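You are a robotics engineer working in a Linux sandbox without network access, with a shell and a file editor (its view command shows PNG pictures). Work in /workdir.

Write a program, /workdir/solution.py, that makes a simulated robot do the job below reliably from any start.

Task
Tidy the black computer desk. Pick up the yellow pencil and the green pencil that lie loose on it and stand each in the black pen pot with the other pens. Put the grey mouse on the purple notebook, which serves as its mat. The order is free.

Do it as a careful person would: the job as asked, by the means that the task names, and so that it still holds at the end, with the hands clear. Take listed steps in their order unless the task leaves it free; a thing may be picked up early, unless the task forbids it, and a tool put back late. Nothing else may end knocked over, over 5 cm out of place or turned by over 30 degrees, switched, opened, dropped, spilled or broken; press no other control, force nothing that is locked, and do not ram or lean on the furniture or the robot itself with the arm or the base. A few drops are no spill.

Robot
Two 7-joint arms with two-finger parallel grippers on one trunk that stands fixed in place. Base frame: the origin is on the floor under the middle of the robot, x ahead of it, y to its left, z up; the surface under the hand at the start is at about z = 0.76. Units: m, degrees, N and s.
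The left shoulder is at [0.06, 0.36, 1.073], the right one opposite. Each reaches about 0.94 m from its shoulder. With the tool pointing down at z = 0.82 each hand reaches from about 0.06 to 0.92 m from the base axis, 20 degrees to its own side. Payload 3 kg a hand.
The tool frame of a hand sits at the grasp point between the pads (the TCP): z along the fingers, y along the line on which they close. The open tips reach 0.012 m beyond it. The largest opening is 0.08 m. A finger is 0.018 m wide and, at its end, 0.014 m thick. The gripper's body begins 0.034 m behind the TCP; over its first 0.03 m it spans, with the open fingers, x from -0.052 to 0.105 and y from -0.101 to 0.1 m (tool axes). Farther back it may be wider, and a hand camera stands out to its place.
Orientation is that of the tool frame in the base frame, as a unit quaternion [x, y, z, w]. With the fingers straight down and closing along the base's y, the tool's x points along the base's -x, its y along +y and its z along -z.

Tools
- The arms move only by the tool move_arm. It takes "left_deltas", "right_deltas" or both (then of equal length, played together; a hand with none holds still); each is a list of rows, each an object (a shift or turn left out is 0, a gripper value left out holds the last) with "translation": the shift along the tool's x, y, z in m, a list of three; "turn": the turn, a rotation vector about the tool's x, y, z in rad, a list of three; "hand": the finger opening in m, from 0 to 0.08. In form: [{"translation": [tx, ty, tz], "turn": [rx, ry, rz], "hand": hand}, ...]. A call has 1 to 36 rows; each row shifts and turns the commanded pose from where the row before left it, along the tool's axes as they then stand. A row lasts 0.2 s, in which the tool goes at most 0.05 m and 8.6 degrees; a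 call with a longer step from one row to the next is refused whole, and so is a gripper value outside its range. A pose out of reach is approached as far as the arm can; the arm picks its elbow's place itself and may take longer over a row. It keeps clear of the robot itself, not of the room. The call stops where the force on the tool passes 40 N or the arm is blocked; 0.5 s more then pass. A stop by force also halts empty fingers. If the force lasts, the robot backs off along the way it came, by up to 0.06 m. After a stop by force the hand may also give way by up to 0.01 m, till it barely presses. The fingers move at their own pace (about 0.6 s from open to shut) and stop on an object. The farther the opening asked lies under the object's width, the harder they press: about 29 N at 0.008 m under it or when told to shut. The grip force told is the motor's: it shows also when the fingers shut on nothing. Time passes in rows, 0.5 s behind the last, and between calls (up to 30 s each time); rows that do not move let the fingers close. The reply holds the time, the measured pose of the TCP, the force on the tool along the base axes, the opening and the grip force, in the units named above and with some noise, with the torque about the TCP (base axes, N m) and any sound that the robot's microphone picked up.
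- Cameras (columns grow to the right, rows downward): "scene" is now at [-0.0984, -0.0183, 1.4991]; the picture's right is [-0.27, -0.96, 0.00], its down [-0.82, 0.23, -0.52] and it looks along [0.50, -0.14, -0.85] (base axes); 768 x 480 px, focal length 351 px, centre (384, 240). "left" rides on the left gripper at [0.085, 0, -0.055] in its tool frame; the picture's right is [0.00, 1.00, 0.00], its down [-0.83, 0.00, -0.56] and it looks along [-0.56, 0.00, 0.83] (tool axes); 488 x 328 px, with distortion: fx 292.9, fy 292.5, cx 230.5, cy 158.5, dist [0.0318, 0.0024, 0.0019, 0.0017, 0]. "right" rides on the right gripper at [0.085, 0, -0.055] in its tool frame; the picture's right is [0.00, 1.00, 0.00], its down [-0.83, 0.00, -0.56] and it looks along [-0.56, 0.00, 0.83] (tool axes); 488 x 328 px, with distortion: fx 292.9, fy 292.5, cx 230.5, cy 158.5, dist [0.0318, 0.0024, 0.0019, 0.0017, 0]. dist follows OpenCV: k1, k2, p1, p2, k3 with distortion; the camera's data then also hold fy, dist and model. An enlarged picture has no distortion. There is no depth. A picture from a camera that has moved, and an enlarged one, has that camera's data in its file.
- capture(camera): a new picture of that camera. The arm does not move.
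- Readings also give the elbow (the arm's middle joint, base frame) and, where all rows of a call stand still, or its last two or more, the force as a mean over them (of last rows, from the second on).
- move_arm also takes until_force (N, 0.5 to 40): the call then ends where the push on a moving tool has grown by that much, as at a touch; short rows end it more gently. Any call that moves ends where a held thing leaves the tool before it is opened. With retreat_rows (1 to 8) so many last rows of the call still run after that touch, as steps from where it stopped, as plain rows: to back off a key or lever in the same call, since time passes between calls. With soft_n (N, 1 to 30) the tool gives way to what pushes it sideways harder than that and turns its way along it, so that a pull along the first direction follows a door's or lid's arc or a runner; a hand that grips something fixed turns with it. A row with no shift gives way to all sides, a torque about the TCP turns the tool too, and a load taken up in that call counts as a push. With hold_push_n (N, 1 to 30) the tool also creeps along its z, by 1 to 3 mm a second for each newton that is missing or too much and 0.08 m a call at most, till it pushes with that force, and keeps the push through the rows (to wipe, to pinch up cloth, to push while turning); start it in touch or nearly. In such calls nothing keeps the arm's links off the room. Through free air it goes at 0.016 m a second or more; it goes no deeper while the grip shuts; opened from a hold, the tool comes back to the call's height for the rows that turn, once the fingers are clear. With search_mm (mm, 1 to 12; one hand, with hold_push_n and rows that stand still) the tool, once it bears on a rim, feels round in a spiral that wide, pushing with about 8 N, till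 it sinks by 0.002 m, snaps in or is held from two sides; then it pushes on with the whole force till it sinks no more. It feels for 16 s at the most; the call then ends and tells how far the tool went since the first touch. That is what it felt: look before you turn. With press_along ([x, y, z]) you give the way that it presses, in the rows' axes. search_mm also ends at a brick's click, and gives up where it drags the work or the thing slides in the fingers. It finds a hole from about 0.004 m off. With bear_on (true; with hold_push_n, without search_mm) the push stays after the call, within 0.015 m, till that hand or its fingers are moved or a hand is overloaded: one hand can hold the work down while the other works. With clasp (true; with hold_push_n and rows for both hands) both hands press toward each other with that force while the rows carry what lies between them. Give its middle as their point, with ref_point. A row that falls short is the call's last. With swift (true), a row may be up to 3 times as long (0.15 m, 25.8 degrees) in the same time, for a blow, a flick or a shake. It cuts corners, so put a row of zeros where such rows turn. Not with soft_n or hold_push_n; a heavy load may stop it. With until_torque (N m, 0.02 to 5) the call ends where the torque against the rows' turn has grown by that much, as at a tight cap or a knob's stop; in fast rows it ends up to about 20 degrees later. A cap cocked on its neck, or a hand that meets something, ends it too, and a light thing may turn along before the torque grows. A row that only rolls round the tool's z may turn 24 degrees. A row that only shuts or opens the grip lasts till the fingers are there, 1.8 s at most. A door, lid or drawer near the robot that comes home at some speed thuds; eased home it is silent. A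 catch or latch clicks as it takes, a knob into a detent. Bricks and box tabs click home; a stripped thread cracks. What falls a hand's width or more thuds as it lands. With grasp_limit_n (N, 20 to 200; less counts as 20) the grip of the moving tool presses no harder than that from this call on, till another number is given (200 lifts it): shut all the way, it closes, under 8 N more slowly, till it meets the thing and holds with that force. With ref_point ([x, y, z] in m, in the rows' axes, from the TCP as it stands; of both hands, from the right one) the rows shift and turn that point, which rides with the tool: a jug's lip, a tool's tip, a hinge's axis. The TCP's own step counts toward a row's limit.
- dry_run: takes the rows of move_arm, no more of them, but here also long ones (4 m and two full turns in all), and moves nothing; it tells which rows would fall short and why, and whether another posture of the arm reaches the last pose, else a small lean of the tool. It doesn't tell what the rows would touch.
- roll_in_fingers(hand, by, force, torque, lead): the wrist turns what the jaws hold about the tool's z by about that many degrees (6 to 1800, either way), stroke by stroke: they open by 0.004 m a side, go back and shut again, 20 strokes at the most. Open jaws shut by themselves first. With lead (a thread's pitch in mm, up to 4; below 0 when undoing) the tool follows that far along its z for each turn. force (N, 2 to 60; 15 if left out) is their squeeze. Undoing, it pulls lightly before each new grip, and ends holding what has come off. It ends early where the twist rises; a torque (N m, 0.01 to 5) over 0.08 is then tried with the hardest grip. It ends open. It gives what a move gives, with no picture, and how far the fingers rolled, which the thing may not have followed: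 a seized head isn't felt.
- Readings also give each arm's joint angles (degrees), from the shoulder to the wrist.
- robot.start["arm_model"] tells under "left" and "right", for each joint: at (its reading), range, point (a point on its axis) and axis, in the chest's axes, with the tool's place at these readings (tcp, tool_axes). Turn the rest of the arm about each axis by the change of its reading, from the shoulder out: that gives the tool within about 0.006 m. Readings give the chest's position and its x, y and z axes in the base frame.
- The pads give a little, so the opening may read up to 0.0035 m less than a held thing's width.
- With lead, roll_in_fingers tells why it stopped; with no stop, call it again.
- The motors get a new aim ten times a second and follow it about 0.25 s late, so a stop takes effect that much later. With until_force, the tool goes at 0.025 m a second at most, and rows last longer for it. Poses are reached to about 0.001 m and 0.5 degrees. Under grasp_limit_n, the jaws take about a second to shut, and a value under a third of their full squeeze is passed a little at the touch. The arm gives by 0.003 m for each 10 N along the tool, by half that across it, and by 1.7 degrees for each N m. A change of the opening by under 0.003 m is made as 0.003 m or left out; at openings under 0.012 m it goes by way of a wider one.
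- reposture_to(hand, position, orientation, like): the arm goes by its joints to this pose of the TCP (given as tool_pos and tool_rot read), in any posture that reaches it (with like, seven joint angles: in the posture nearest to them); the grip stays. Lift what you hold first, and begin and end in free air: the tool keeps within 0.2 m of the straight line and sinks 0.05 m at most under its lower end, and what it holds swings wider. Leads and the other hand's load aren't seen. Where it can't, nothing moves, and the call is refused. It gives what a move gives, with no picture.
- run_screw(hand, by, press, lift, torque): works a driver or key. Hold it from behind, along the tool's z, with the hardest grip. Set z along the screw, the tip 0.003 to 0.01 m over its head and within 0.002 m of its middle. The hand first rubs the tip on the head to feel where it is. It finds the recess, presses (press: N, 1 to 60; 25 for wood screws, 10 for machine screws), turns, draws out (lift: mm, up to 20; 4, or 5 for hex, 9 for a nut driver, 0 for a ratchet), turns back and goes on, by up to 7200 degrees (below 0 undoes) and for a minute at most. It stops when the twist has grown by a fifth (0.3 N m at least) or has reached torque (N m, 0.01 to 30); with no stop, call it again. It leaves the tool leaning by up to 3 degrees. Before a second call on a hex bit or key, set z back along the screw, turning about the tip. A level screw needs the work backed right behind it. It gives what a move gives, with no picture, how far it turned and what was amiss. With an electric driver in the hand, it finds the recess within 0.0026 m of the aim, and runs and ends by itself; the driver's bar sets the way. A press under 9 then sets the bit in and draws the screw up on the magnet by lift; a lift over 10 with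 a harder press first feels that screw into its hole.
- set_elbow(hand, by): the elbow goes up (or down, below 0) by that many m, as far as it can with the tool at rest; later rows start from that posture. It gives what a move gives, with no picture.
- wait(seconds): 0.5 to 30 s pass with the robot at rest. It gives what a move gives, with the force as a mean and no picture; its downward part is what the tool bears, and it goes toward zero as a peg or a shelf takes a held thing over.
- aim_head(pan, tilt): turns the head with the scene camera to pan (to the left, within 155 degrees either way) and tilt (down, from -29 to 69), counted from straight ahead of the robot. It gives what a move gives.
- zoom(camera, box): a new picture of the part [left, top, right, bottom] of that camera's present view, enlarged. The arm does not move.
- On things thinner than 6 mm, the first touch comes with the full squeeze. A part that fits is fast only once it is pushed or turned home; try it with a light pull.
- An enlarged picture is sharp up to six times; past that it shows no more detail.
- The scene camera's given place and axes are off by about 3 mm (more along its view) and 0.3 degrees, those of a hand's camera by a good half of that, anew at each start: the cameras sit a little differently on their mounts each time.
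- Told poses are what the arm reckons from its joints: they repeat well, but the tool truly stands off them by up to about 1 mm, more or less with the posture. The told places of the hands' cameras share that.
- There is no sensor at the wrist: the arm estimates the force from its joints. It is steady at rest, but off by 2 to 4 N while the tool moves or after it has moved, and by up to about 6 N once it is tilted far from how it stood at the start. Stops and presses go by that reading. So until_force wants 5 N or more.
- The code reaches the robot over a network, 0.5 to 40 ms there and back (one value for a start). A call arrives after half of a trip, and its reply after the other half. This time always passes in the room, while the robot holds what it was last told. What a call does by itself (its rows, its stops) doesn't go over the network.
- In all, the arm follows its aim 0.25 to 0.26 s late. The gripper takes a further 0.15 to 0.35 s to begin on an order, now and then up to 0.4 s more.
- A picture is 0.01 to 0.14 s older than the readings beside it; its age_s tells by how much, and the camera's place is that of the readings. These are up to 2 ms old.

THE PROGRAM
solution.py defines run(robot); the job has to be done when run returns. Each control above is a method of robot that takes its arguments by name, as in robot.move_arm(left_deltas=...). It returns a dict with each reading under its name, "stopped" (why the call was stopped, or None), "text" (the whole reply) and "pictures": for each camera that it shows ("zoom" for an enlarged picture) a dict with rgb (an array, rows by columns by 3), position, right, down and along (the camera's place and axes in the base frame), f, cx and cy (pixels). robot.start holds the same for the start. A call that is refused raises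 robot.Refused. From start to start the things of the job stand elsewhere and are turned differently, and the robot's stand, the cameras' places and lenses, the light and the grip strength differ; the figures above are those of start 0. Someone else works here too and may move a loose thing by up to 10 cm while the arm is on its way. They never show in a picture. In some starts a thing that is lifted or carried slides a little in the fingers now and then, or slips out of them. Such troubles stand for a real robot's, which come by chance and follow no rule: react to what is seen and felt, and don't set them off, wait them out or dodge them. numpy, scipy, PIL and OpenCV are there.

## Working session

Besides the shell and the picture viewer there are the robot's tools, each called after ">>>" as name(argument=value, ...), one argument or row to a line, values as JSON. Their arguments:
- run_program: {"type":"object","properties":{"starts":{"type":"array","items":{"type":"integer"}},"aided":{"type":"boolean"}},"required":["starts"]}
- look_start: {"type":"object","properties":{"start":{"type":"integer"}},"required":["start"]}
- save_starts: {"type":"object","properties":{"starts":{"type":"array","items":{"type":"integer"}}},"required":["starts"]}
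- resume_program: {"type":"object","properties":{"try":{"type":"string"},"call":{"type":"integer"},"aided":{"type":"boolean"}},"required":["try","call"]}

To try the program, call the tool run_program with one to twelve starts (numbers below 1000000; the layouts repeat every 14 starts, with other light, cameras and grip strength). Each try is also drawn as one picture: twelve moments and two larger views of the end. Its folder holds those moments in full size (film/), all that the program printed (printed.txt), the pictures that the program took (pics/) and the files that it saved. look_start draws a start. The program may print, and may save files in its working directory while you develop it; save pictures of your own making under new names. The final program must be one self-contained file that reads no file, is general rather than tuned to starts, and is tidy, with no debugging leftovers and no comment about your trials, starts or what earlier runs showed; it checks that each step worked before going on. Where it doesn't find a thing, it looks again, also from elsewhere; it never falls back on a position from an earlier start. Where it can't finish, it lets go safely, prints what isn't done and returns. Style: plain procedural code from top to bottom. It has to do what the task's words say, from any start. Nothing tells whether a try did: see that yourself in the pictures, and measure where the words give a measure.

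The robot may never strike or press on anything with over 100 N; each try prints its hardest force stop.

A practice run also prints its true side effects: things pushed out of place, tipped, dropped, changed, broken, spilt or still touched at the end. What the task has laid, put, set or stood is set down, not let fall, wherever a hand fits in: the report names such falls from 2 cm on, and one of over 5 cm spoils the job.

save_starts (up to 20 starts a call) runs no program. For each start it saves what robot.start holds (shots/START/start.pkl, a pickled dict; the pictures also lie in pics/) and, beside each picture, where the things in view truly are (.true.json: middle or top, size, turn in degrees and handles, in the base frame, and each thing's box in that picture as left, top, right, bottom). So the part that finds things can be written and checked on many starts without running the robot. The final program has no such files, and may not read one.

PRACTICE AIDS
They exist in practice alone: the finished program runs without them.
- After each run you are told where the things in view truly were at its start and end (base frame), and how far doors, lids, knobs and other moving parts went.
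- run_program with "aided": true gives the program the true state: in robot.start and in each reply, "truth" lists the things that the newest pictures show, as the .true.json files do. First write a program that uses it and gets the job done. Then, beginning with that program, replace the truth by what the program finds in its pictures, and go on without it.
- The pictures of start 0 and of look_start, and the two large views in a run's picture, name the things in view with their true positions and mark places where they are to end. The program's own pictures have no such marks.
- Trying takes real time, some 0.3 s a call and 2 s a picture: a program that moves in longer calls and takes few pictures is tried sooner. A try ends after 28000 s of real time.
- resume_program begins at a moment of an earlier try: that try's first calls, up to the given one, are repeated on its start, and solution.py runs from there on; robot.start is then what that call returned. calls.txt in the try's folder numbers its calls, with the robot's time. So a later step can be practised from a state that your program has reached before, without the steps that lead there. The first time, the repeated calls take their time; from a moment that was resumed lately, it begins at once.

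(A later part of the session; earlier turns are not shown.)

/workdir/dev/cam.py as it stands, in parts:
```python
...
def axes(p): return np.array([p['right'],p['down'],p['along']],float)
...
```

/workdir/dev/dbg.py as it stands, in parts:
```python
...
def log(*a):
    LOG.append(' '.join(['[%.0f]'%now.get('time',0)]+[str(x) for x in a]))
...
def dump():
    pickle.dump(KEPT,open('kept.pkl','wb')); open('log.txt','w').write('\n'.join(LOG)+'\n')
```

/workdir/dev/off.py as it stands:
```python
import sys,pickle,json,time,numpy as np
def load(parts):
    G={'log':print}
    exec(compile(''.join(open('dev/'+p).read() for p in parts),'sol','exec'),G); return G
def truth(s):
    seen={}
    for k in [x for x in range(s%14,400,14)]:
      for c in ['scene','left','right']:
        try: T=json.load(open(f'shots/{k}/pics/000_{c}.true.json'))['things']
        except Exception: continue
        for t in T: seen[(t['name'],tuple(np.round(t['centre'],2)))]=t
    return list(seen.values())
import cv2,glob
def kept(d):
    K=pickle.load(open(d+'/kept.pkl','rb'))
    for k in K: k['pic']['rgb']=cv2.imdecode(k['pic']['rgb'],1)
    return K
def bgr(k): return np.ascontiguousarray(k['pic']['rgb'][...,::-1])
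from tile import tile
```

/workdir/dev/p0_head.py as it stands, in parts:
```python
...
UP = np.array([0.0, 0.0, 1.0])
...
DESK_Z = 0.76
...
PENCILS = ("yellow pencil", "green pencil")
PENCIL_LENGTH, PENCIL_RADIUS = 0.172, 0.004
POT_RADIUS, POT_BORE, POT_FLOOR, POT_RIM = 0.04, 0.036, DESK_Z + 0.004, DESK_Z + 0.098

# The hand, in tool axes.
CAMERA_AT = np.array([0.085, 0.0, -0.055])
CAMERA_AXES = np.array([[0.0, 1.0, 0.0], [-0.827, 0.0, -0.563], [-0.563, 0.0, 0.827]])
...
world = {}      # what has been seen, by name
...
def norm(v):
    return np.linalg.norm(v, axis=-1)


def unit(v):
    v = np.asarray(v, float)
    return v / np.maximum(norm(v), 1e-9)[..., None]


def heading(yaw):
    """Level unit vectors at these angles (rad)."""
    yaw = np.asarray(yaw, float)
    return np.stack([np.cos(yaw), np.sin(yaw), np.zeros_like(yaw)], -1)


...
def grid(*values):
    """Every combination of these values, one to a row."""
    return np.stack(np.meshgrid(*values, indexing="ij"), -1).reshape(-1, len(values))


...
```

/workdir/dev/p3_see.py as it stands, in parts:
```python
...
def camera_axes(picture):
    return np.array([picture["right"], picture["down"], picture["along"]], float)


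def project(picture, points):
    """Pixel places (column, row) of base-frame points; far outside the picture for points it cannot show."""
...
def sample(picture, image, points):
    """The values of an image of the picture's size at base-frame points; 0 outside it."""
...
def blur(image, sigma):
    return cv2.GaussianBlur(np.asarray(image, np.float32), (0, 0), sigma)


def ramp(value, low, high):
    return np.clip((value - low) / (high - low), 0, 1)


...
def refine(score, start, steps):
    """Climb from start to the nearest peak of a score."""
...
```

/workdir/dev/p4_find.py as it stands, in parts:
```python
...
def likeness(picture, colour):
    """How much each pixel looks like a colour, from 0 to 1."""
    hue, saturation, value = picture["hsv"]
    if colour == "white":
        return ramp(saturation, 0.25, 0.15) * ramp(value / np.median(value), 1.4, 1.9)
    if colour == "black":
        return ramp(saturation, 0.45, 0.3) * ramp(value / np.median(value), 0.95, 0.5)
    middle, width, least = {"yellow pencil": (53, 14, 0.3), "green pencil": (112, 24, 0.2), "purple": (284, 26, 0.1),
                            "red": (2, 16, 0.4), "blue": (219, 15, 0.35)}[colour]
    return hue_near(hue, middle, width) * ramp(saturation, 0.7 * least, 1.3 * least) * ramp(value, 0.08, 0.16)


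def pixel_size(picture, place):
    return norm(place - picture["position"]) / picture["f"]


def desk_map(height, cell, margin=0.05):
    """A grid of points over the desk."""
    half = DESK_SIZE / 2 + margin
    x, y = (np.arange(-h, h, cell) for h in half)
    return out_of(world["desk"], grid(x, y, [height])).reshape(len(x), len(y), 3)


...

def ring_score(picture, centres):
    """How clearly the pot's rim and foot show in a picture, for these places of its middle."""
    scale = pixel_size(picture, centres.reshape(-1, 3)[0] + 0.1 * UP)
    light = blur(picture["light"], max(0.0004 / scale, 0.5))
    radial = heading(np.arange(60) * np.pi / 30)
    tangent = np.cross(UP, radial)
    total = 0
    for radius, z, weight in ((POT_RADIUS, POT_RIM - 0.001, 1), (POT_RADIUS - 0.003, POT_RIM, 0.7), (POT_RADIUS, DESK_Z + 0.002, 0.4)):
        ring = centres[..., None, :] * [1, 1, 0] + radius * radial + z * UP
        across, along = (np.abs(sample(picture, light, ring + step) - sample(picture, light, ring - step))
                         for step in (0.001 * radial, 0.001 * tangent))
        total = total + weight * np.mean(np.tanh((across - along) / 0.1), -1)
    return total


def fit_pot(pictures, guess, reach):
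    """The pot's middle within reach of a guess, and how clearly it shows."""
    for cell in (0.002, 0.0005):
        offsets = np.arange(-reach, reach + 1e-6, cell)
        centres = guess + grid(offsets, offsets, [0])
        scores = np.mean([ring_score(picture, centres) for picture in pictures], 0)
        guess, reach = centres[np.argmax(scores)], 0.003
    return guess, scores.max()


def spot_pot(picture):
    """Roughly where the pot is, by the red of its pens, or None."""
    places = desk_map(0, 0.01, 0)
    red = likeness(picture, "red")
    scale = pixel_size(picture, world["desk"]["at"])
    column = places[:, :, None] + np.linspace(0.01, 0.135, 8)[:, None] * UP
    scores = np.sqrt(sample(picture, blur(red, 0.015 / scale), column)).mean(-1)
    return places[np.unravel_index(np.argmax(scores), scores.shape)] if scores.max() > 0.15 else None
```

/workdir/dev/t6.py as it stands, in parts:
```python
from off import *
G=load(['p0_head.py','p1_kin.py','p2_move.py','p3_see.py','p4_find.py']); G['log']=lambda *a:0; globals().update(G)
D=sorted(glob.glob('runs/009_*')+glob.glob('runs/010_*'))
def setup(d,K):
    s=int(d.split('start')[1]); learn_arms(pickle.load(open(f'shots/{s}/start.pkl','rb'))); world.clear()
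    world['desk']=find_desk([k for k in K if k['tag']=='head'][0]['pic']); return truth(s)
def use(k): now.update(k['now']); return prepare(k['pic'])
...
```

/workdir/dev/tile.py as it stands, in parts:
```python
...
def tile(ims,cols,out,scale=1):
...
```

```bash
cd /workdir; echo $PYTHONPATH; time python3 dev/t6.py mouse notebook 2>&1 | tail -20; time python3 dev/t6.py 'yellow pencil' 'green pencil' 2>&1 | tail -20
```

```text
t0 m(-2 -0 -1° s1.11) m(-4 5 -2° s0.69) nb(-0 -6 -1° s0.87) 0.1s
12 m(-0 0 -0° s1.08) m(5 13 177° s0.57) nb(-1 2 -1° s0.84) 0.1s
t5 m(-1 -1 -1° s1.09) m(-5 -1 -3° s0.97) nb(1 1 0° s0.87) 0.1s
15 m(0 3 -0° s1.05) m(49 -98 151° s0.57) nb(1 -1 -0° s0.86) 0.0s
16 m(1 -1 -0° s1.09) m(-2 5 -4° s1.11) nb(-3 -1 0° s0.85) 0.0s
17 m(-1 1 1° s1.04) m(5 -1 -3° s1.14) nb(-1 -0 -0° s0.84) 0.0s
18 m(1 -1 -1° s1.10) m(2 5 -3° s0.67) nb(4 -1 1° s0.68) 0.1s
20 m(-2 -0 -1° s1.08) mNone nb(2 -5 -0° s0.84) 0.1s
21 m(-1 -1 -1° s1.09) m(7 -4 -5° s0.77) nb(-1 0 -1° s0.85) 0.0s
22 m(-1 -2 -1° s1.10) m(4 7 7° s0.52) nb(-6 0 -1° s0.86) 0.1s
23 m(2 -2 -1° s1.05) m(11 5 177° s0.59) nb(-0 5 -0° s0.86) 0.0s
24 m(3 0 -0° s1.06) m(13 -2 0° s0.59) nb(-1 4 0° s0.86) 0.0s
25 m(2 0 -0° s1.10) m(11 -1 -180° s0.54) nb(1 -1 -0° s0.87) 0.0s
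t0 y(-1 -2 0° L139) kb(-1 -3 -0° s0.27) y(-1 -2 0° L140) kb(-1 -1 -0° s0.43) g(2 3 0° L138) g(-1 -1 1° L138) 0.2s
12 y(-2 1 -0° L138) kb(-2 3 0° s0.37) y(-1 0 -0° L138) kb(-6 -0 -0° s0.38) g(3 0 -0° L137) g(3 2 1° L138) 0.2s
t5 y(-3 1 -0° L140) kb(-2 3 0° s0.28) y(-2 -1 -1° L140) kb(-3 -3 -0° s0.19) g(-1 0 0° L138) g(-2 -0 -0° L137) 0.2s
15 y(2 1 -0° L139) kb(2 4 -0° s0.30) y(1 -1 -0° L140) kb(-5 -4 1° s0.30) g(3 0 0° L139) g(1 2 0° L138) 0.2s
16 y(0 -1 0° L137) kb(-2 -7 1° s0.31) y(-1 -0 0° L137) kb(-2 0 1° s0.50) g(1 2 1° L138) g(0 7 1° L145) 0.2s
17 y(2 -1 -1° L139) kb(2 -18 -0° s0.22) y(-2 -5 -0° L141) kb(0 -10 -0° s0.36) g(-0 -2 -0° L137) g(2 -1 0° L137) 0.2s
18 y(1 -0 -0° L137) kb(1 -12 -0° s0.31) y(-1 1 -1° L137) kb(-7 3 -1° s0.43) g(1 0 0° L138) g(2 -1 0° L139) 0.2s
20 y(-2 2 -0° L137) kb(-2 4 -1° s0.40) y(-2 2 0° L138) kb(-7 3 0° s0.41) g(1 0 -0° L138) g(1 1 0° L137) 0.2s
21 y(2 -2 -0° L138) kb(1 -2 0° s0.36) y(1 -5 -0° L139) kb(-0 -4 -0° s0.50) g(1 3 -0° L138) g(0 6 -1° L140) 0.2s
22 y(-1 -1 0° L139) kb(-1 2 0° s0.24) y(-3 0 0° L139) kb(-9 1 -0° s0.41) g(2 0 -0° L137) g(0 -5 0° L138) 0.2s
23 y(-2 1 0° L140) kb(-3 0 -1° s0.35) y(-1 -0 0° L139) kb(-3 2 -0° s0.35) g(1 2 -0° L139) g(4 0 -0° L139) 0.2s
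24 yNone kb(2 -6 -0° s0.25) y(3 -2 0° L138) kb(2 -1 -0° s0.25) g(-1 1 0° L137) g(-2 -0 0° L136) 0.2s
25 y(-3 1 -0° L138) kb(-4 1 -0° s0.30) y(-1 -2 -0° L138) kb(-2 -0 -0° s0.52) g(-0 3 -0° L140) g(2 1 -0° L140) 0.2s
real	0m19.230s
user	0m22.723s
sys	0m0.781s

real	0m17.300s
user	0m22.237s
sys	0m0.808s
```

```bash
cd /workdir; cat dev/tile.py; cat > dev/t7.py <<'E'
from t6 import *
ims=[]
for d in [D[0],D[3],D[5]]:
    K=kept(d)
    ims+=[bgr(k) for k in K if k['tag']=='pot']
cv2.imwrite('v/pots.png',np.vstack([np.hstack(ims[i:i+4]) for i in range(0,12,4)]))
E
python3 dev/t7.py
```

```text
import sys,cv2,numpy as np
def tile(ims,cols,out,scale=1):
    ims=[cv2.imread(i) if isinstance(i,str) else i for i in ims]
    if scale!=1: ims=[cv2.resize(i,None,fx=scale,fy=scale,interpolation=cv2.INTER_AREA if scale<1 else cv2.INTER_CUBIC) for i in ims]
    rows=[]
    for i in range(0,len(ims),cols):
        g=ims[i:i+cols]; h=max(x.shape[0] for x in g)
        rows.append(np.hstack([np.pad(x,((0,h-x.shape[0]),(0,0),(0,0))) for x in g]))
    w=max(r.shape[1] for r in rows)
    cv2.imwrite(out,np.vstack([np.pad(r,((0,0),(0,w-r.shape[1]),(0,0))) for r in rows]))
if __name__=='__main__':
    tile(sys.argv[4:],int(sys.argv[2]),sys.argv[1],float(sys.argv[3]))
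```

View /workdir/v/pots.png

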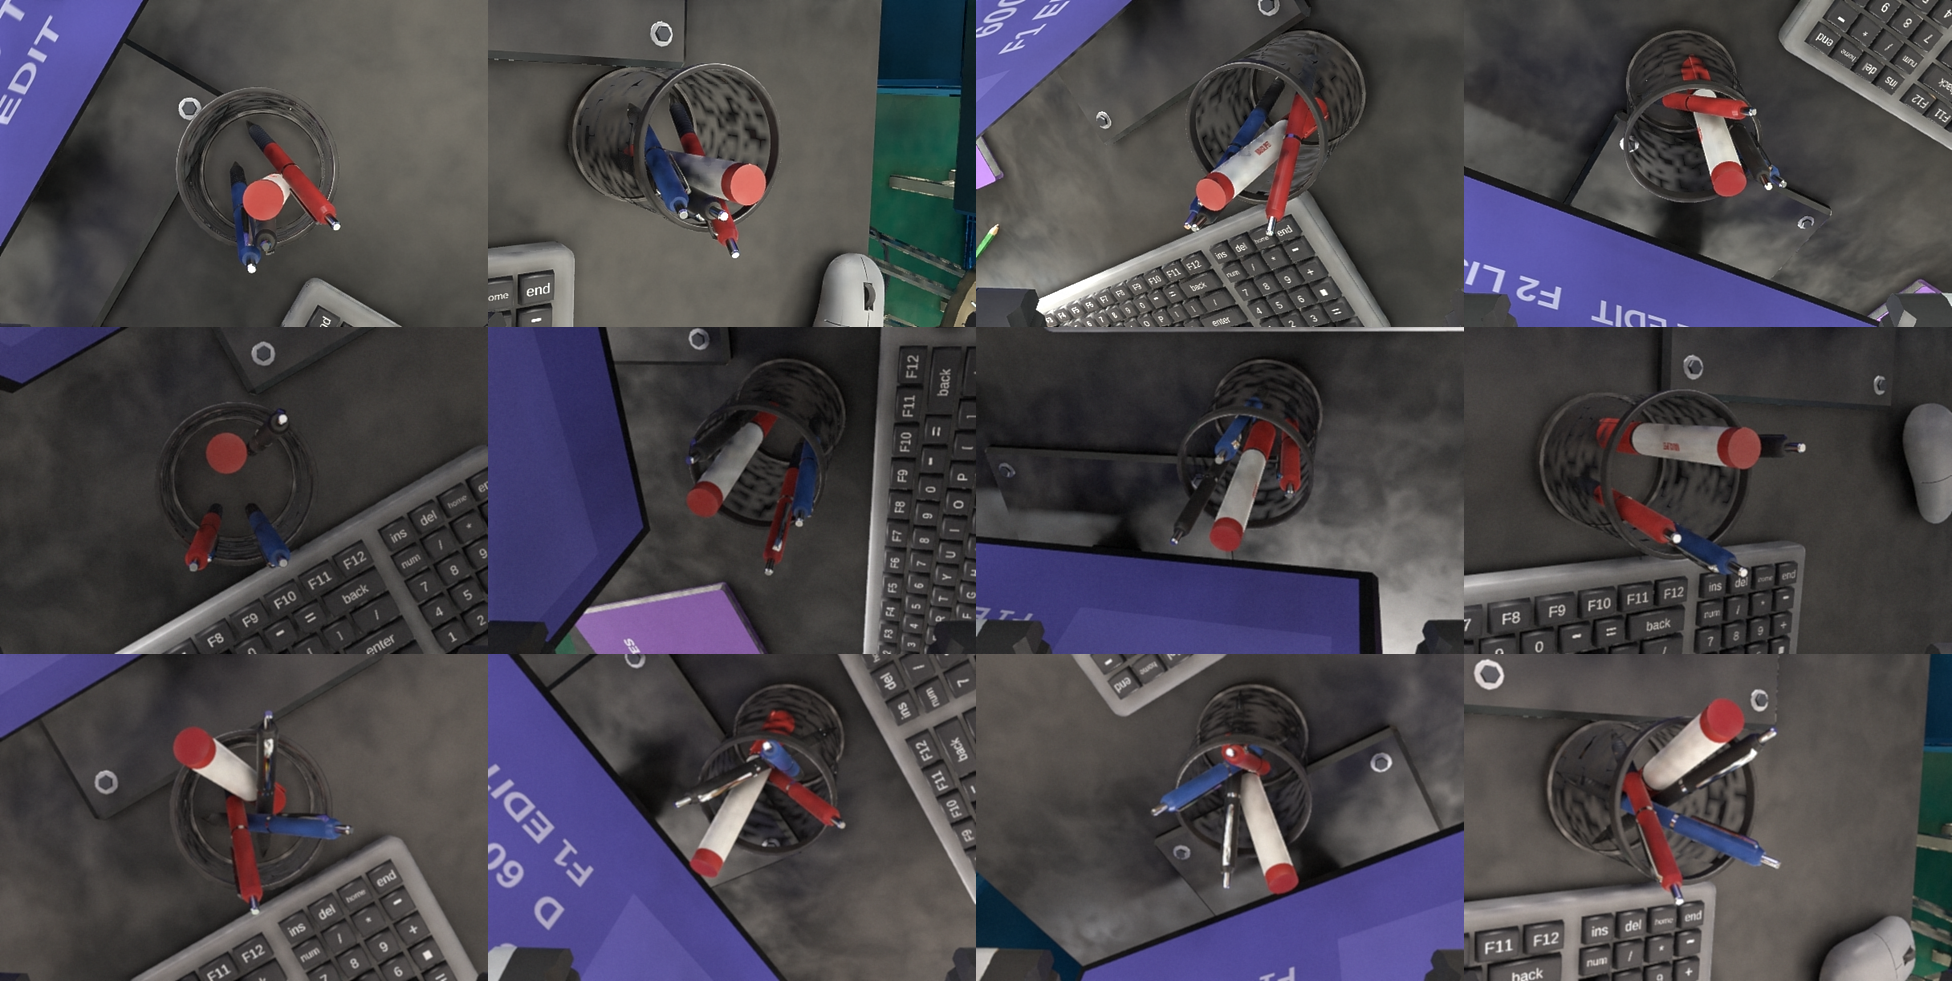

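```bash
cd /workdir; cat > dev/p4b_pot.py <<'E'
# ---------------------------------------------------------------- the pot and what stands in it

def ring_score(picture, centres):
    """How clearly the pot's rim and foot show in a picture, for these places of its middle."""
    radial = heading(np.arange(48) * np.pi / 24)
    tangent = np.cross(UP, radial)
    total = 0
    for radius, z, weight in ((POT_RADIUS, POT_RIM - 0.001, 1), (POT_RADIUS - 0.003, POT_RIM, 0.7), (POT_RADIUS, DESK_Z + 0.002, 0.4)):
        ring = centres[..., None, :] * [1, 1, 0] + radius * radial + z * UP
        across, along = (np.abs(sample(picture, picture["light"], ring + step) - sample(picture, picture["light"], ring - step))
                         for step in (0.001 * radial, 0.001 * tangent))
        total = total + weight * np.mean(np.tanh((across - along) / 0.1) * sample(picture, picture["clear"], ring), -1)
    return total


def fit_pot(pictures, guess, reach):
    """The pot's middle within reach of a guess, and how clearly it shows."""
    for cell in (0.0015, 0.0005):
        offsets = np.arange(-reach, reach + 1e-6, cell)
        centres = guess + grid(offsets, offsets, [0])
        scores = np.mean([ring_score(picture, centres) for picture in pictures], 0)
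        guess, reach = centres[np.argmax(scores)], 0.003
    return guess, scores.max()


def spot_pot(picture):
    """Roughly where the pot is, by the red of its pens, or None."""
    places = desk_map(0, 0.01, 0)
    red = likeness(picture, "red")
    scale = pixel_size(picture, world["desk"]["at"])
    column = places[:, :, None] + np.linspace(0.01, 0.135, 8)[:, None] * UP
    scores = np.sqrt(sample(picture, blur(red, 0.015 / scale), column)).mean(-1)
    return places[np.unravel_index(np.argmax(scores), scores.shape)] if scores.max() > 0.15 else None


def disc(radius, cell):
    """A grid of level offsets within a radius."""
    steps = np.arange(-int(radius / cell), int(radius / cell) + 1) * cell
    points = grid(steps, steps, [0])
    return points[norm(points) <= radius]


def fit_stick(pictures, colour, others):
    """The foot and the top of the pen or pencil of a colour that stands in the pot, and how clearly it shows."""
    length, radius, first, cap = STICKS[colour]
    centre = world["pot"]["at"] * [1, 1, 0]
    shares = np.linspace(first, 0.9, 10)
    views = []
    for picture in pictures:
        size = radius / pixel_size(picture, centre + (POT_RIM + 0.02) * UP)
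        free = picture["clear"].copy()
        for other, (foot, top) in others.items():
            ends = project(picture, np.array([foot, top])).astype(int).tolist()
            cv2.line(free, *ends, 0, int(2 * size * STICKS[other][1] / radius))
        body = likeness(picture, colour) * free
        top = likeness(picture, cap) * free if cap else 0 * body
        spot = size * (0.5 if cap == "red" else 0.3)
        views.append((picture, blur(body, 0.4 * size) - 0.7 * blur(body, 1.6 * size),
                      np.sqrt(np.maximum(blur(top, spot) - blur(top, 3 * spot), 0))))

    def ends_of(x):
        foot = centre + np.stack([x[..., 0], x[..., 1], np.full(x.shape[:-1], POT_FLOOR)], -1)
        rim = centre + np.stack([x[..., 2], x[..., 3], np.full(x.shape[:-1], POT_RIM)], -1)
        return foot, foot + length * unit(rim - foot)

    def score(x):
        foot, top = ends_of(x)
        line = foot[..., None, :] + shares[:, None] * (top - foot)[..., None, :]
        outside = np.maximum(norm(x.reshape(x.shape[:-1] + (2, 2))) - POT_BORE + radius - 0.003, 0).sum(-1)
        return np.mean([sample(picture, body, line) @ (shares / shares.sum()) + 0.4 * sample(picture, cap, top)
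                        for picture, body, cap in views], 0) - 30 * outside

    feet, rims = (disc(POT_BORE - radius + 0.002, cell)[:, :2] for cell in (0.007, 0.003))
    tries = np.c_[np.repeat(feet, len(rims), 0), np.tile(rims, (len(feet), 1))]
    best, value = refine(score, tries[np.argmax(score(tries))], [0.004, 0.004, 0.002, 0.002])
    return np.array(ends_of(best)), value


E
python3 - <<'E'
import re
s=open('/workdir/dev/p4_find.py').read()
s=s[:s.index('def ring_score')]
open('/workdir/dev/p4_find.py','w').write(s)
s=open('/workdir/dev/p0_head.py').read()
s=s.replace('''
# The hand, in tool axes.''','''# What may stand in the pot, by colour: length, radius, the share of the length where the colour begins, the top's colour.
STICKS = {"white": (0.135, 0.0095, 0.35, "red"), "blue": (0.141, 0.0055, 0.25, "white"),
          "red": (0.141, 0.0055, 0.25, "white"), "black": (0.141, 0.0055, 0.25, "white"),
          **{name: (PENCIL_LENGTH, PENCIL_RADIUS, 0.2, None) for name in PENCILS}}

# The hand, in tool axes.''')
open('/workdir/dev/p0_head.py','w').write(s)
s=open('/workdir/dev/t6.py').read().replace("'p4_find.py']","'p4_find.py','p4b_pot.py']")
open('/workdir/dev/t6.py','w').write(s)
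E
cat > dev/t8.py <<'E'
from t6 import *
ims=[]
for d in D:
    K=kept(d); T=setup(d,K); g=lambda n:[t for t in T if t['name']==n][0]
    P=[use(k) for k in K if k['tag']=='pot']; c=np.r_[g('pen pot')['centre'][:2],DESK_Z]; t0=time.time()
    o=[d[-2:]]
    for p in P:
        a,s=fit_pot([p],c+[0.02,-0.03,0],0.06); o.append('%s %.2f'%(((a-c)[:2]*1000).round().astype(int),s))
    a,s=fit_pot(P,c+[0.01,-0.01,0],0.02); o.append('all %s %.2f'%(((a-c)[:2]*1000).round(1),s))
    world['pot']={'at':a}; S={}; t1=time.time()
    for col in('white','blue','red','black'):
        S[col],v=fit_stick(P,col,S); m=S[col].mean(0)
        t=min([t for t in T if t['name'] in('pen','marker pen')],key=lambda t:norm(m-t['centre']))
        o.append('%s %.0fmm %.2f'%(col,norm(m-t['centre'])*1000,v))
    print(' | '.join(o),'%.1f %.1f'%(t1-t0,time.time()-t1))
    for p in P:
        im=np.ascontiguousarray(p['rgb'][...,::-1])
        for col,e in S.items(): cv2.line(im,*project(p,e).astype(int).tolist(),{'white':(255,255,0),'blue':(255,200,200),'red':(0,255,255),'black':(0,255,0)}[col],1)
        for q in project(p,a*[1,1,0]+POT_RIM*UP+0.04*heading(np.arange(24)*np.pi/12)).astype(int): cv2.circle(im,tuple(q.tolist()),1,(255,0,255),-1)
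        ims.append(im)
pickle.dump(ims,open('v/ims.pkl','wb'))
tile(ims[0:4]+ims[12:16]+ims[20:24],4,'v/pots.png')
E
python3 dev/t8.py
```

```text
t0 | [-1 -1] 1.23 | [-1 -1] 1.37 | [ 1 -3] 1.28 | [-1  1] 1.19 | all [-1.5 -2. ] 1.13 | white 5mm 0.59 | blue 1mm 0.43 | red 5mm 0.54 | black 37mm 0.28 0.8 0.6
12 | [ 1 -1] 1.18 | [-2 -1] 1.31 | [-1 -2] 1.07 | [-3  1] 0.96 | all [-2.5 -0.5] 0.99 | white 7mm 0.62 | blue 2mm 0.81 | red 2mm 0.81 | black 6mm 0.37 0.8 0.6
t5 | [0 0] 1.09 | [ 2 -1] 1.21 | [-2 -3] 1.15 | [-2  1] 1.30 | all [-0.5 -1. ] 0.97 | white 5mm 0.74 | blue 2mm 0.74 | red 4mm 0.56 | black 10mm 0.46 0.8 0.6
15 | [1 4] 1.16 | [2 0] 1.19 | [-1 -1] 1.29 | [1 6] 1.31 | all [1.5 0.5] 0.94 | white 4mm 0.72 | blue 1mm 0.64 | red 4mm 0.51 | black 6mm 0.45 0.8 0.5
16 | [ 2 -1] 1.17 | [ 1 -1] 1.19 | [0 0] 1.27 | [ 0 -1] 1.12 | all [ 0.5 -0.5] 1.07 | white 2mm 0.64 | blue 2mm 0.63 | red 2mm 0.76 | black 10mm 0.34 0.8 0.5
17 | [1 0] 1.01 | [1 0] 1.27 | [2 1] 1.16 | [3 1] 0.93 | all [1. 0.] 0.93 | white 3mm 0.86 | blue 1mm 0.61 | red 1mm 0.54 | black 27mm 0.32 0.8 0.5
18 | [3 1] 1.27 | [ 1 -2] 1.29 | [0 1] 1.20 | [2 1] 1.32 | all [ 1. -2.] 1.11 | white 1mm 0.66 | blue 3mm 0.77 | red 2mm 0.64 | black 1mm 0.50 0.8 0.5
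20 | [-1 -1] 0.98 | [-2  1] 1.27 | [-1  3] 1.13 | [1 2] 1.22 | all [-1.  3.] 0.99 | white 7mm 0.74 | blue 3mm 0.60 | red 2mm 0.46 | black 2mm 0.56 0.8 0.5
21 | [ 2 -1] 1.42 | [ 3 -2] 1.10 | [ 1 -2] 1.43 | [1 0] 1.28 | all [ 1.5 -1.5] 1.16 | white 6mm 0.63 | blue 2mm 0.58 | red 2mm 0.47 | black 4mm 0.53 0.8 0.6
22 | [ 2 -2] 1.20 | [-2 -2] 1.22 | [-3  1] 1.20 | [4 1] 1.20 | all [-0.5 -1. ] 0.88 | white 2mm 0.69 | blue 3mm 0.63 | red 4mm 0.33 | black 2mm 0.51 0.8 0.6
23 | [ 4 -4] 1.16 | [ 0 -3] 1.17 | [-2  3] 1.32 | [5 0] 1.14 | all [1.5 0. ] 0.86 | white 2mm 0.65 | blue 5mm 0.68 | red 4mm 0.68 | black 4mm 0.39 0.8 0.6
24 | [ 2 -1] 1.13 | [ 0 -2] 1.08 | [2 2] 1.14 | [1 1] 1.21 | all [ 0.5 -0.5] 1.05 | white 2mm 0.64 | blue 2mm 0.75 | red 2mm 0.79 | black 11mm 0.39 0.8 0.6
25 | [-1 -6] 1.08 | [ 2 -4] 1.20 | [-3 -5] 1.19 | [-2  1] 1.25 | all [-0.5 -3.5] 0.91 | white 4mm 0.60 | blue 2mm 0.67 | red 3mm 0.59 | black 5mm 0.48 0.8 0.5
```

View /workdir/v/pots.png

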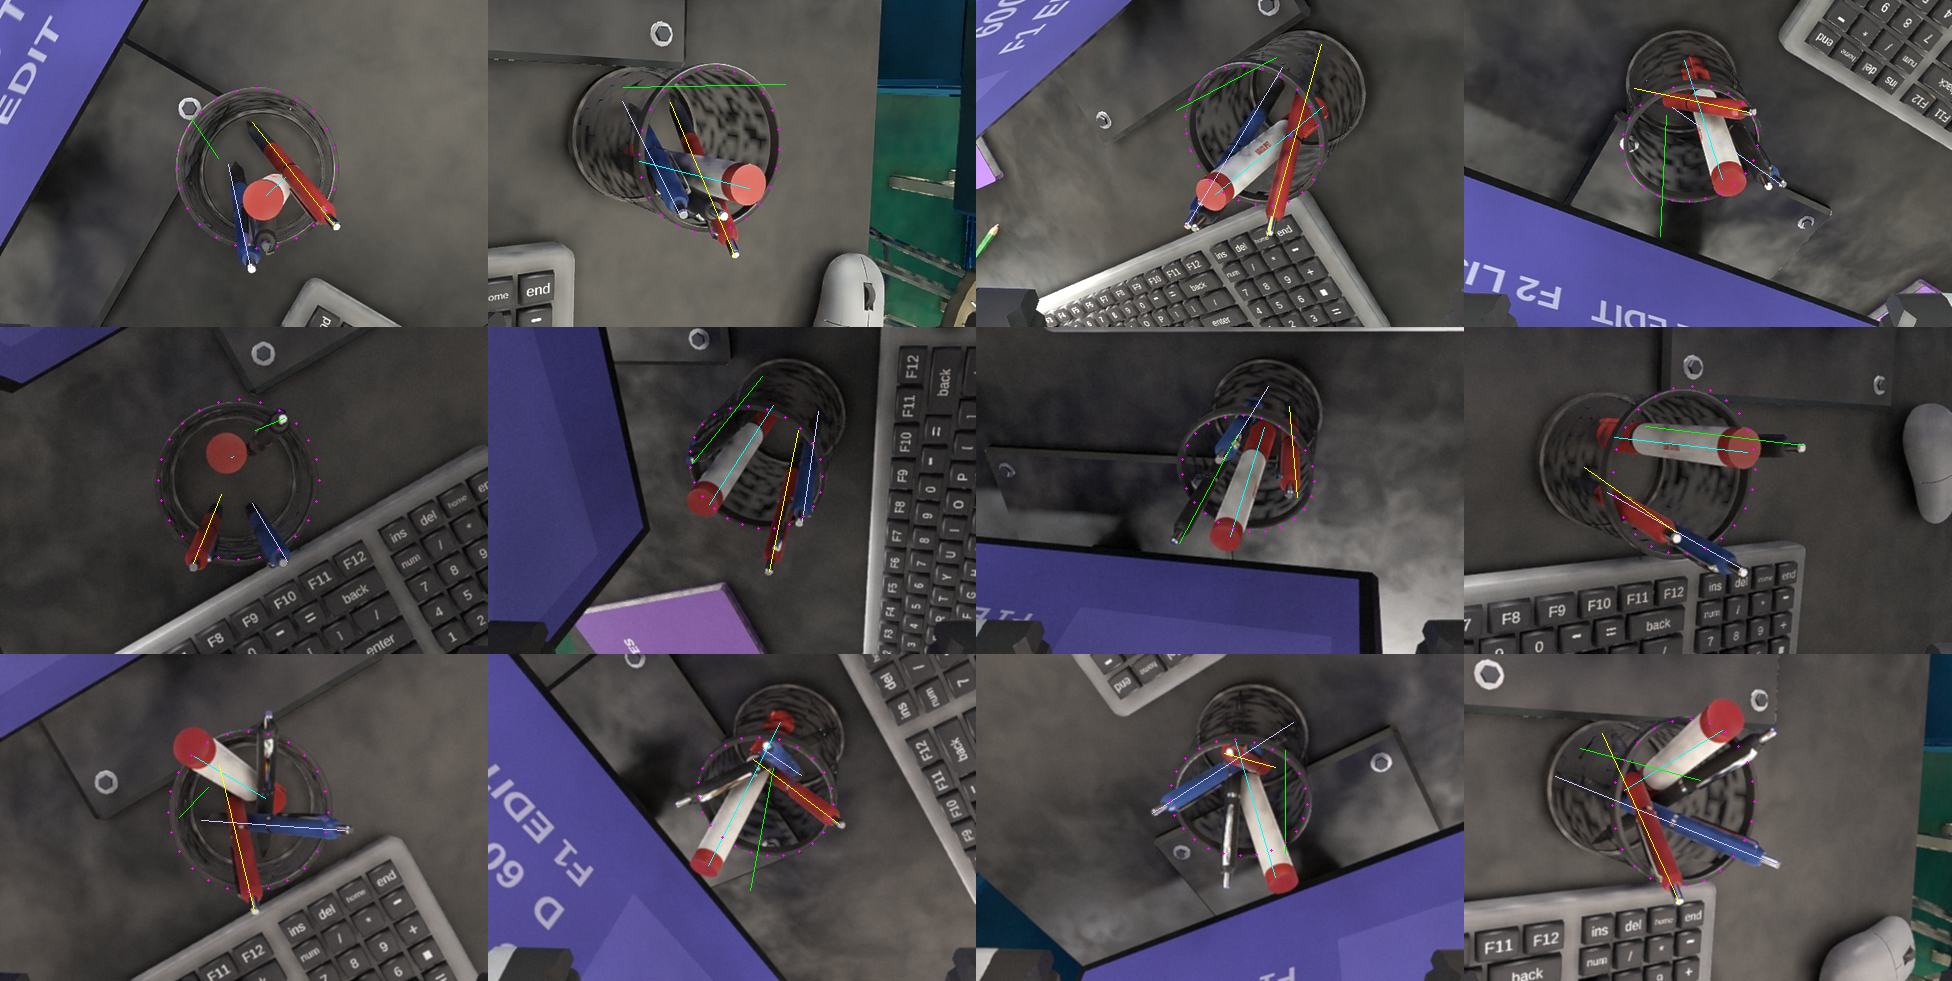

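```bash
cd /workdir; cat > dev/t9.py <<'E'
from t6 import *
def moved(p,o): return p|{'position':p['position']+o@camera_axes(p)}
for d in D:
    K=kept(d); T=setup(d,K); g=lambda n:[t for t in T if t['name']==n][0]
    P=[use(k) for k in K if k['tag']=='pot']; c=np.r_[g('pen pot')['centre'][:2],DESK_Z]; t0=time.time()
    A=np.array([fit_pot([p],c,0.015)[0] for p in P]); 
    # linear: single-view estimate a_i = centre - (offset_i carried to rim height along sight)
    def solve(fix):
        rows=[];rhs=[]
        for p,a in zip(P,A):
            s=unit(a+0.07*UP-p['position']); M=(np.eye(3)-np.outer(s,UP)/s[2])[:2]@camera_axes(p).T
            rows.append(np.c_[np.eye(2),-M]); rhs.append(a[:2]-c[:2])
        rows.append(np.c_[np.zeros((3,2)),np.eye(3)*0.3]); rhs.append(np.zeros(3))
        if fix: rows.append(np.c_[np.eye(2)*100,np.zeros((2,3))]); rhs.append(np.zeros(2))
        R=np.vstack(rows); b=np.concatenate(rhs); x=np.linalg.lstsq(R,b,rcond=None)[0]; return (x*1000).round(1),((R@x-b)[:8].std()*1000).round(1)
    x,_=solve(0)
    f=lambda x:np.mean([ring_score(moved(p,x[2:]),c+[x[0],x[1],0]) for p in P])-300*np.sum(x[2:]**2)
    y,v=refine(f,x/1000,[0.001]*5)
    print(d[-2:],*solve(0),*solve(1),(y*1000).round(1),round(v,2))
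E
python3 dev/t9.py
```

```text
t0 [-1.3 -1.4 -0.2  1.   1.8] 0.7 [-0.  -0.  -1.3  1.1  3.3] 0.9 [-1.5 -0.6 -0.1  0.9  1.9] 1.2
12 [-1.8 -0.6 -0.5  1.1  0.3] 0.9 [-0.  -0.  -1.2  0.7  3. ] 1.1 [-1.3 -0.8 -1.1  1.7  0.7] 1.05
t5 [-0.2  0.1 -0.5  2.   2.4] 0.9 [-0.   0.  -0.6  1.9  2.6] 0.9 [-0.3  0.   0.1  2.   2.6] 1.13
15 [-0.8  1.7  2.7  0.8  1.4] 0.6 [-0.   0.   2.8 -0.   4.3] 1.2 [-1.4  1.4  3.9  1.5  1.6] 1.11
16 [ 0.7 -0.7 -0.4  0.6 -0.1] 0.5 [ 0.  -0.  -0.3  1.  -1.9] 0.7 [ 0.7 -0.5 -0.5  0.6  0.2] 1.17
17 [ 1.5  0.5 -0.2  0.5  0.9] 0.7 [ 0.   0.   0.2  0.6 -0.6] 0.9 [ 1.8  0.5 -0.1  0.8  1. ] 0.98
18 [1.1 0.3 0.5 1.2 0.3] 0.5 [ 0.   0.   0.9  1.2 -0.5] 0.7 [1.1 0.3 1.1 0.8 1.6] 1.22
20 [-0.4  1.5 -1.2  0.7  1.4] 0.8 [-0.   0.  -1.2  0.2  3.9] 1.1 [-0.   1.  -1.5  0.7  2.2] 1.09
21 [ 1.3 -1.7  1.1  0.1  0.4] 0.5 [ 0.  -0.   1.4  0.8 -3.4] 1.4 [ 1.3 -1.8  1.1  0.1  0.8] 1.31
22 [ 0.3  0.3 -0.4  3.1  1. ] 0.6 [ 0.   0.  -0.3  3.   1.1] 0.6 [ 0.6 -0.1 -0.7  3.1  1.7] 1.13
23 [ 1.7 -0.  -2.1  3.3  0. ] 0.3 [ 0.  -0.  -1.7  3.7 -2.7] 0.9 [ 1.7 -0.1 -2.2  3.3  1.1] 1.16
24 [ 0.9  0.4 -0.6  1.   0.9] 0.8 [ 0.   0.  -0.1  1.1  0. ] 0.9 [-0.3  0.8 -0.2  1.6  1.3] 1.1
25 [-0.2 -2.4 -2.4  1.7  1.2] 0.6 [-0.  -0.  -3.1  2.5 -0.1] 1.2 [-0.1 -2.1 -1.7  1.8  1.2] 1.11
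```

```bash
cd /workdir; python3 - <<'E'
s=open('/workdir/dev/p4b_pot.py').read()
a=s.index('def fit_pot'); b=s.index('def spot_pot')
s=s[:a]+'''def find_pot(picture, guess, reach):
    """The pot's middle within reach of a guess, or None."""
    for cell in (0.002, 0.0005):
        centres = guess + disc(reach, cell)
        scores = ring_score(picture, centres)
        guess, reach = centres[np.argmax(scores)], 0.003
    log("ring", guess.round(4), round(scores.max(), 2))  #DBG
    return guess if scores.max() > 0.7 else None


def reconcile(pictures, centres):
    """The pot's middle and the camera's shift on its mount that best explain where each picture shows the pot."""
    rows = [np.c_[np.zeros((3, 2)), 0.35 * np.eye(3)]]
    for picture, centre in zip(pictures, centres):
        sight = centre + 0.07 * UP - picture["position"]
        rows.append(np.c_[np.eye(2), (np.outer(sight, UP) / sight[2] - np.eye(3))[:2] @ camera_axes(picture).T])
    answer = np.linalg.lstsq(np.vstack(rows), np.r_[0, 0, 0, np.ravel(np.array(centres)[:, :2])], rcond=None)[0]
    return np.r_[answer[:2], DESK_Z], answer[2:]


'''+s[b:]
s=s.replace('''        body = likeness(picture, colour) * free
''','''        body = likeness(picture, colour) * free
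''')
open('/workdir/dev/p4b_pot.py','w').write(s)
s=open('/workdir/dev/p4_find.py').read()
s=s.replace('''        return ramp(saturation, 0.45, 0.3) * ramp(value / np.median(value), 0.95, 0.5)
''','''        light = np.minimum(picture["light"], np.median(picture["light"]) + 0.2)
        return ramp(saturation, 0.5, 0.35) * ramp(cv2.morphologyEx(light, cv2.MORPH_BLACKHAT, np.ones((35, 35))), 0.15, 0.6)
''')
open('/workdir/dev/p4_find.py','w').write(s)
E
cat > dev/t8.py <<'E'
from t6 import *
ims=[];ev=[]
for d in D:
    K=kept(d); T=setup(d,K); g=lambda n:[t for t in T if t['name']==n][0]
    P=[use(k) for k in K if k['tag']=='pot']; c=np.r_[g('pen pot')['centre'][:2],DESK_Z]; t0=time.time()
    o=[d[-2:]]
    A=[find_pot(p,c+[0.02,-0.03,0],0.06) for p in P]
    a,sh=reconcile(P,A); o.append(str(((a-c)[:2]*1000).round(1)))
    for p,x in zip(P,A): p['position']=p['position']+a-x
    world['pot']={'at':a}; S={}; t1=time.time()
    for col in('white','blue','red','black'):
        S[col],v=fit_stick(P,col,S); m=S[col].mean(0)
        t=min([t for t in T if t['name'] in('pen','marker pen')],key=lambda t:norm(m-t['centre']))
        o.append('%s %.0fmm %.2f'%(col,norm(m-t['centre'])*1000,v))
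    print(' | '.join(o),'%.1f %.1f'%(t1-t0,time.time()-t1))
    for p in P:
        im=np.ascontiguousarray(p['rgb'][...,::-1])
        for col,e in S.items(): cv2.line(im,*project(p,e).astype(int).tolist(),{'white':(255,255,0),'blue':(255,200,200),'red':(0,255,255),'black':(0,255,0)}[col],1)
        ims.append(im); ev.append((np.dstack([likeness(p,'black'),likeness(p,'white'),likeness(p,'black')])*255).astype(np.uint8))
pickle.dump(ims,open('v/ims.pkl','wb'))
tile(ims[0:4]+ev[0:4]+ims[20:24]+ev[20:24],4,'v/pots.png',0.8)
E
python3 dev/t8.py
```

```text
t0 | [-0.7 -1.3] | white 5mm 0.60 | blue 4mm 0.45 | red 5mm 0.55 | black 13mm 0.28 0.3 0.6
12 | [-1.1 -1.4] | white 6mm 0.60 | blue 3mm 0.78 | red 1mm 0.76 | black 5mm 0.34 0.3 0.6
t5 | [-1.4  0.8] | white 7mm 0.74 | blue 3mm 0.66 | red 3mm 0.55 | black 8mm 0.46 0.3 0.6
15 | [-0.8  1.7] | white 5mm 0.75 | blue 2mm 0.75 | red 3mm 0.60 | black 5mm 0.50 0.3 0.6
16 | [ 0.7 -0.7] | white 2mm 0.66 | blue 2mm 0.62 | red 2mm 0.75 | black 5mm 0.38 0.3 0.5
17 | [1.5 0.5] | white 3mm 0.87 | blue 1mm 0.63 | red 2mm 0.55 | black 18mm 0.36 0.3 0.6
18 | [1.  0.3] | white 2mm 0.68 | blue 3mm 0.79 | red 2mm 0.67 | black 1mm 0.56 0.3 0.6
20 | [-0.5  1.6] | white 7mm 0.73 | blue 2mm 0.61 | red 2mm 0.49 | black 3mm 0.62 0.3 0.6
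21 | [ 1.3 -1.7] | white 5mm 0.64 | blue 3mm 0.58 | red 3mm 0.45 | black 2mm 0.56 0.3 0.6
22 | [0.3 0.3] | white 2mm 0.76 | blue 4mm 0.62 | red 4mm 0.46 | black 1mm 0.52 0.3 0.6
23 | [0.9 1. ] | white 3mm 0.70 | blue 1mm 0.64 | red 3mm 0.65 | black 3mm 0.46 0.3 0.6
24 | [0.9 0.4] | white 1mm 0.65 | blue 2mm 0.75 | red 2mm 0.80 | black 4mm 0.37 0.3 0.6
25 | [-0.2 -2.4] | white 6mm 0.68 | blue 1mm 0.77 | red 2mm 0.55 | black 3mm 0.55 0.3 0.6
```

View /workdir/v/pots.png

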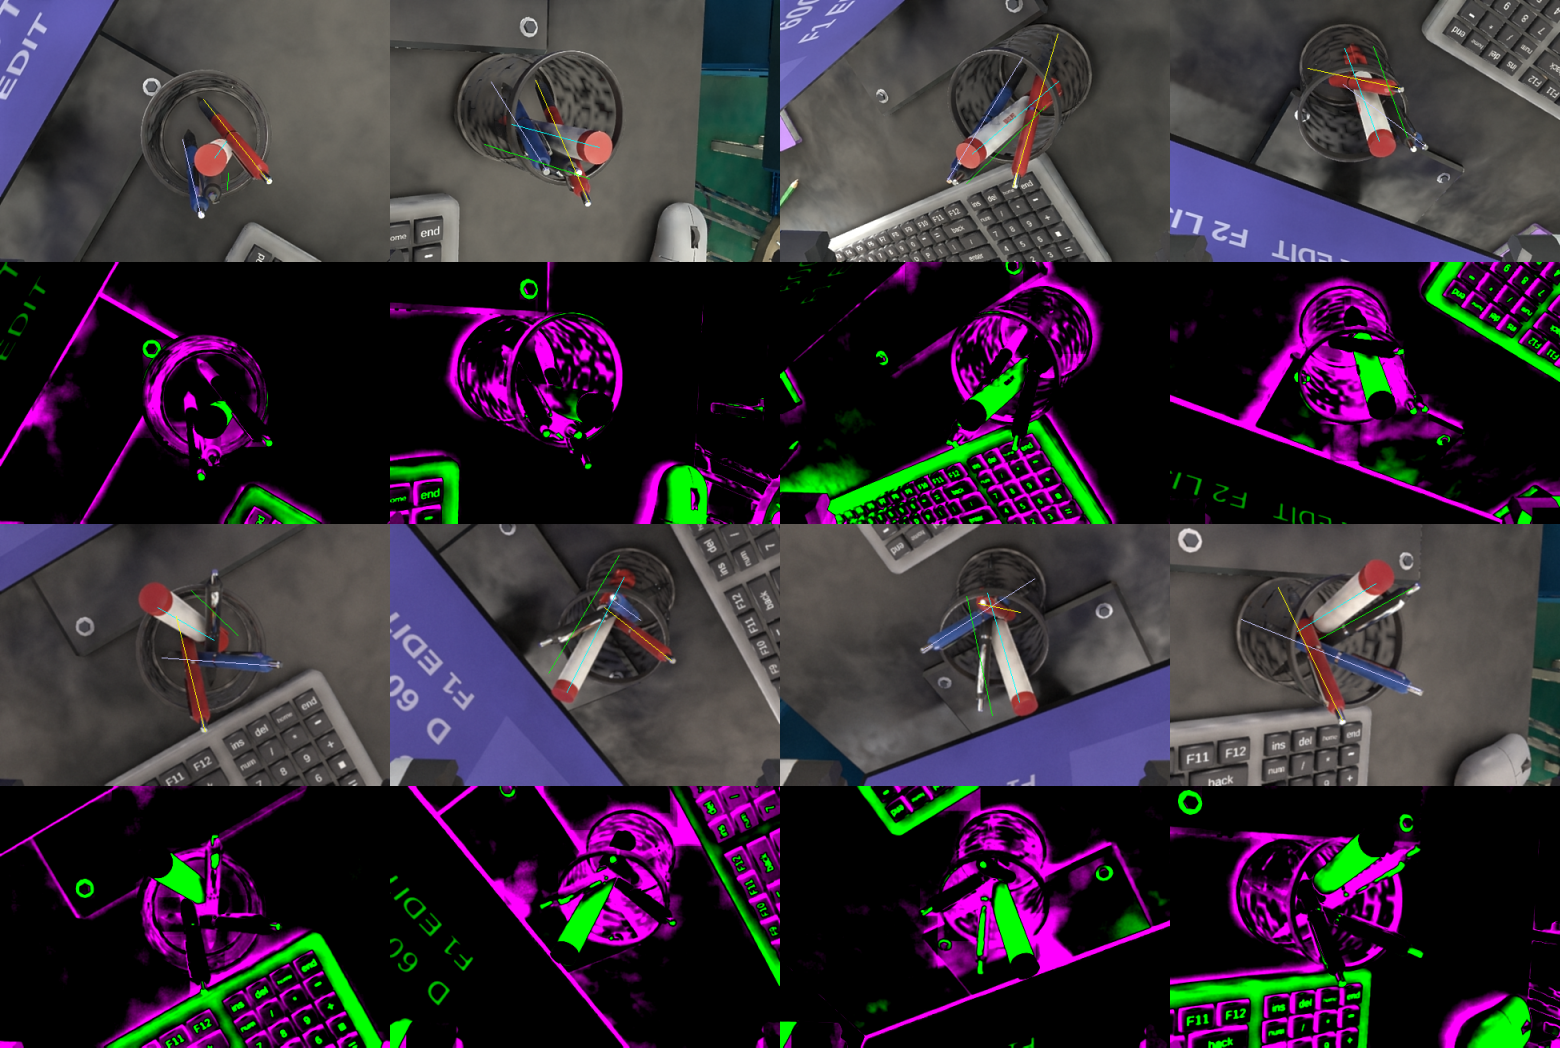

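```bash
cd /workdir; python3 - <<'E'
s=open('/workdir/dev/p4_find.py').read()
a=s.index('    if colour == "black":'); b=s.index('    middle, width, least =')
s=s[:a]+'''    if colour in ("black", "silver"):
        light = picture["light"]
        glint = ramp(cv2.morphologyEx(light, cv2.MORPH_TOPHAT, np.ones((11, 11))), 0.2, 0.7) * ramp(light - np.median(light), 0, 0.3)
        dark = cv2.morphologyEx(np.minimum(light, np.median(light) + 0.2), cv2.MORPH_BLACKHAT, np.ones((35, 35)))
        return ramp(saturation, 0.5, 0.35) * np.maximum(glint, ramp(dark, 0.25, 0.7) * (colour == "black"))
'''+s[b:]
open('/workdir/dev/p4_find.py','w').write(s)
s=open('/workdir/dev/p0_head.py').read().replace('0.25, "white")','0.25, "silver")').replace('(0.135, 0.0095, 0.35','(0.135, 0.01, 0.35')
open('/workdir/dev/p0_head.py','w').write(s)
s=open('/workdir/dev/p4b_pot.py').read().replace("0.4 * sample(picture, cap, top)","0.6 * sample(picture, cap, top)")
open('/workdir/dev/p4b_pot.py','w').write(s)
s=open('/workdir/dev/t8.py').read().replace("'%s %.0fmm %.2f'%(col,norm(m-t['centre'])*1000,v)","'%s %s %.2f'%(col,((m-t['centre'])*1000).round().astype(int),v)")
s=s.replace("tile(ims[0:4]+ev[0:4]+ims[20:24]+ev[20:24],4,'v/pots.png',0.8)","tile(ims[0:8]+ims[20:24],4,'v/pots.png',0.8)")
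open('/workdir/dev/t8.py','w').write(s)
E
python3 dev/t8.py
```

```text
t0 | [-0.7 -1.3] | white [ 0 -5 -1] 0.74 | blue [-1  4  0] 0.61 | red [-3 -3  1] 0.65 | black [-2  4 -1] 0.36 0.3 0.6
12 | [-1.1 -1.4] | white [-6  2  0] 0.70 | blue [-1 -2 -1] 0.86 | red [ 0  1 -1] 0.88 | black [ 1 -5 -1] 0.42 0.3 0.7
t5 | [-1.4  0.8] | white [-5  4  0] 0.88 | blue [-3  0 -1] 0.84 | red [ 2  2 -1] 0.65 | black [ 6 -5 -1] 0.49 0.3 0.7
15 | [-0.8  1.7] | white [-5  2  0] 0.90 | blue [-2 -1 -1] 0.86 | red [ 1  3 -1] 0.70 | black [ 3  3 -1] 0.58 0.3 0.6
16 | [ 0.7 -0.7] | white [ 0 -2  0] 0.79 | blue [ 1  0 -1] 0.69 | red [-1 -1 -1] 0.84 | black [ 0  4 -1] 0.47 0.3 0.7
17 | [1.5 0.5] | white [ 0  2 -2] 0.99 | blue [0 1 0] 0.70 | red [0 1 1] 0.63 | black [2 0 1] 0.54 0.3 0.7
18 | [1.  0.3] | white [-2  1  0] 0.82 | blue [-2 -2 -1] 0.94 | red [ 2  1 -1] 0.75 | black [ 0  1 -1] 0.66 0.3 0.7
20 | [-0.5  1.6] | white [-2  6  0] 0.87 | blue [-2  1 -1] 0.72 | red [-2  0 -1] 0.53 | black [-3  2 -1] 0.73 0.3 0.6
21 | [ 1.3 -1.7] | white [-3 -4  0] 0.78 | blue [-1 -3 -1] 0.74 | red [ 2  1 -1] 0.55 | black [ 0 -3 -1] 0.63 0.3 0.6
22 | [0.3 0.3] | white [-2  0  0] 0.91 | blue [ 1  0 -1] 0.74 | red [ 0  4 -1] 0.53 | black [ 2  0 -1] 0.60 0.3 0.6
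23 | [0.9 1. ] | white [-3  1  0] 0.85 | blue [ 0 -1 -1] 0.75 | red [ 2  2 -1] 0.71 | black [ 3  1 -1] 0.61 0.3 0.7
24 | [0.9 0.4] | white [-1 -1  0] 0.79 | blue [ 2  1 -1] 0.84 | red [-1 -1 -1] 0.98 | black [ 3  3 -1] 0.41 0.3 0.6
25 | [-0.2 -2.4] | white [-4 -4  0] 0.79 | blue [ 0 -1 -1] 0.91 | red [ 0  1 -1] 0.62 | black [-1 -3 -1] 0.60 0.3 0.6
```

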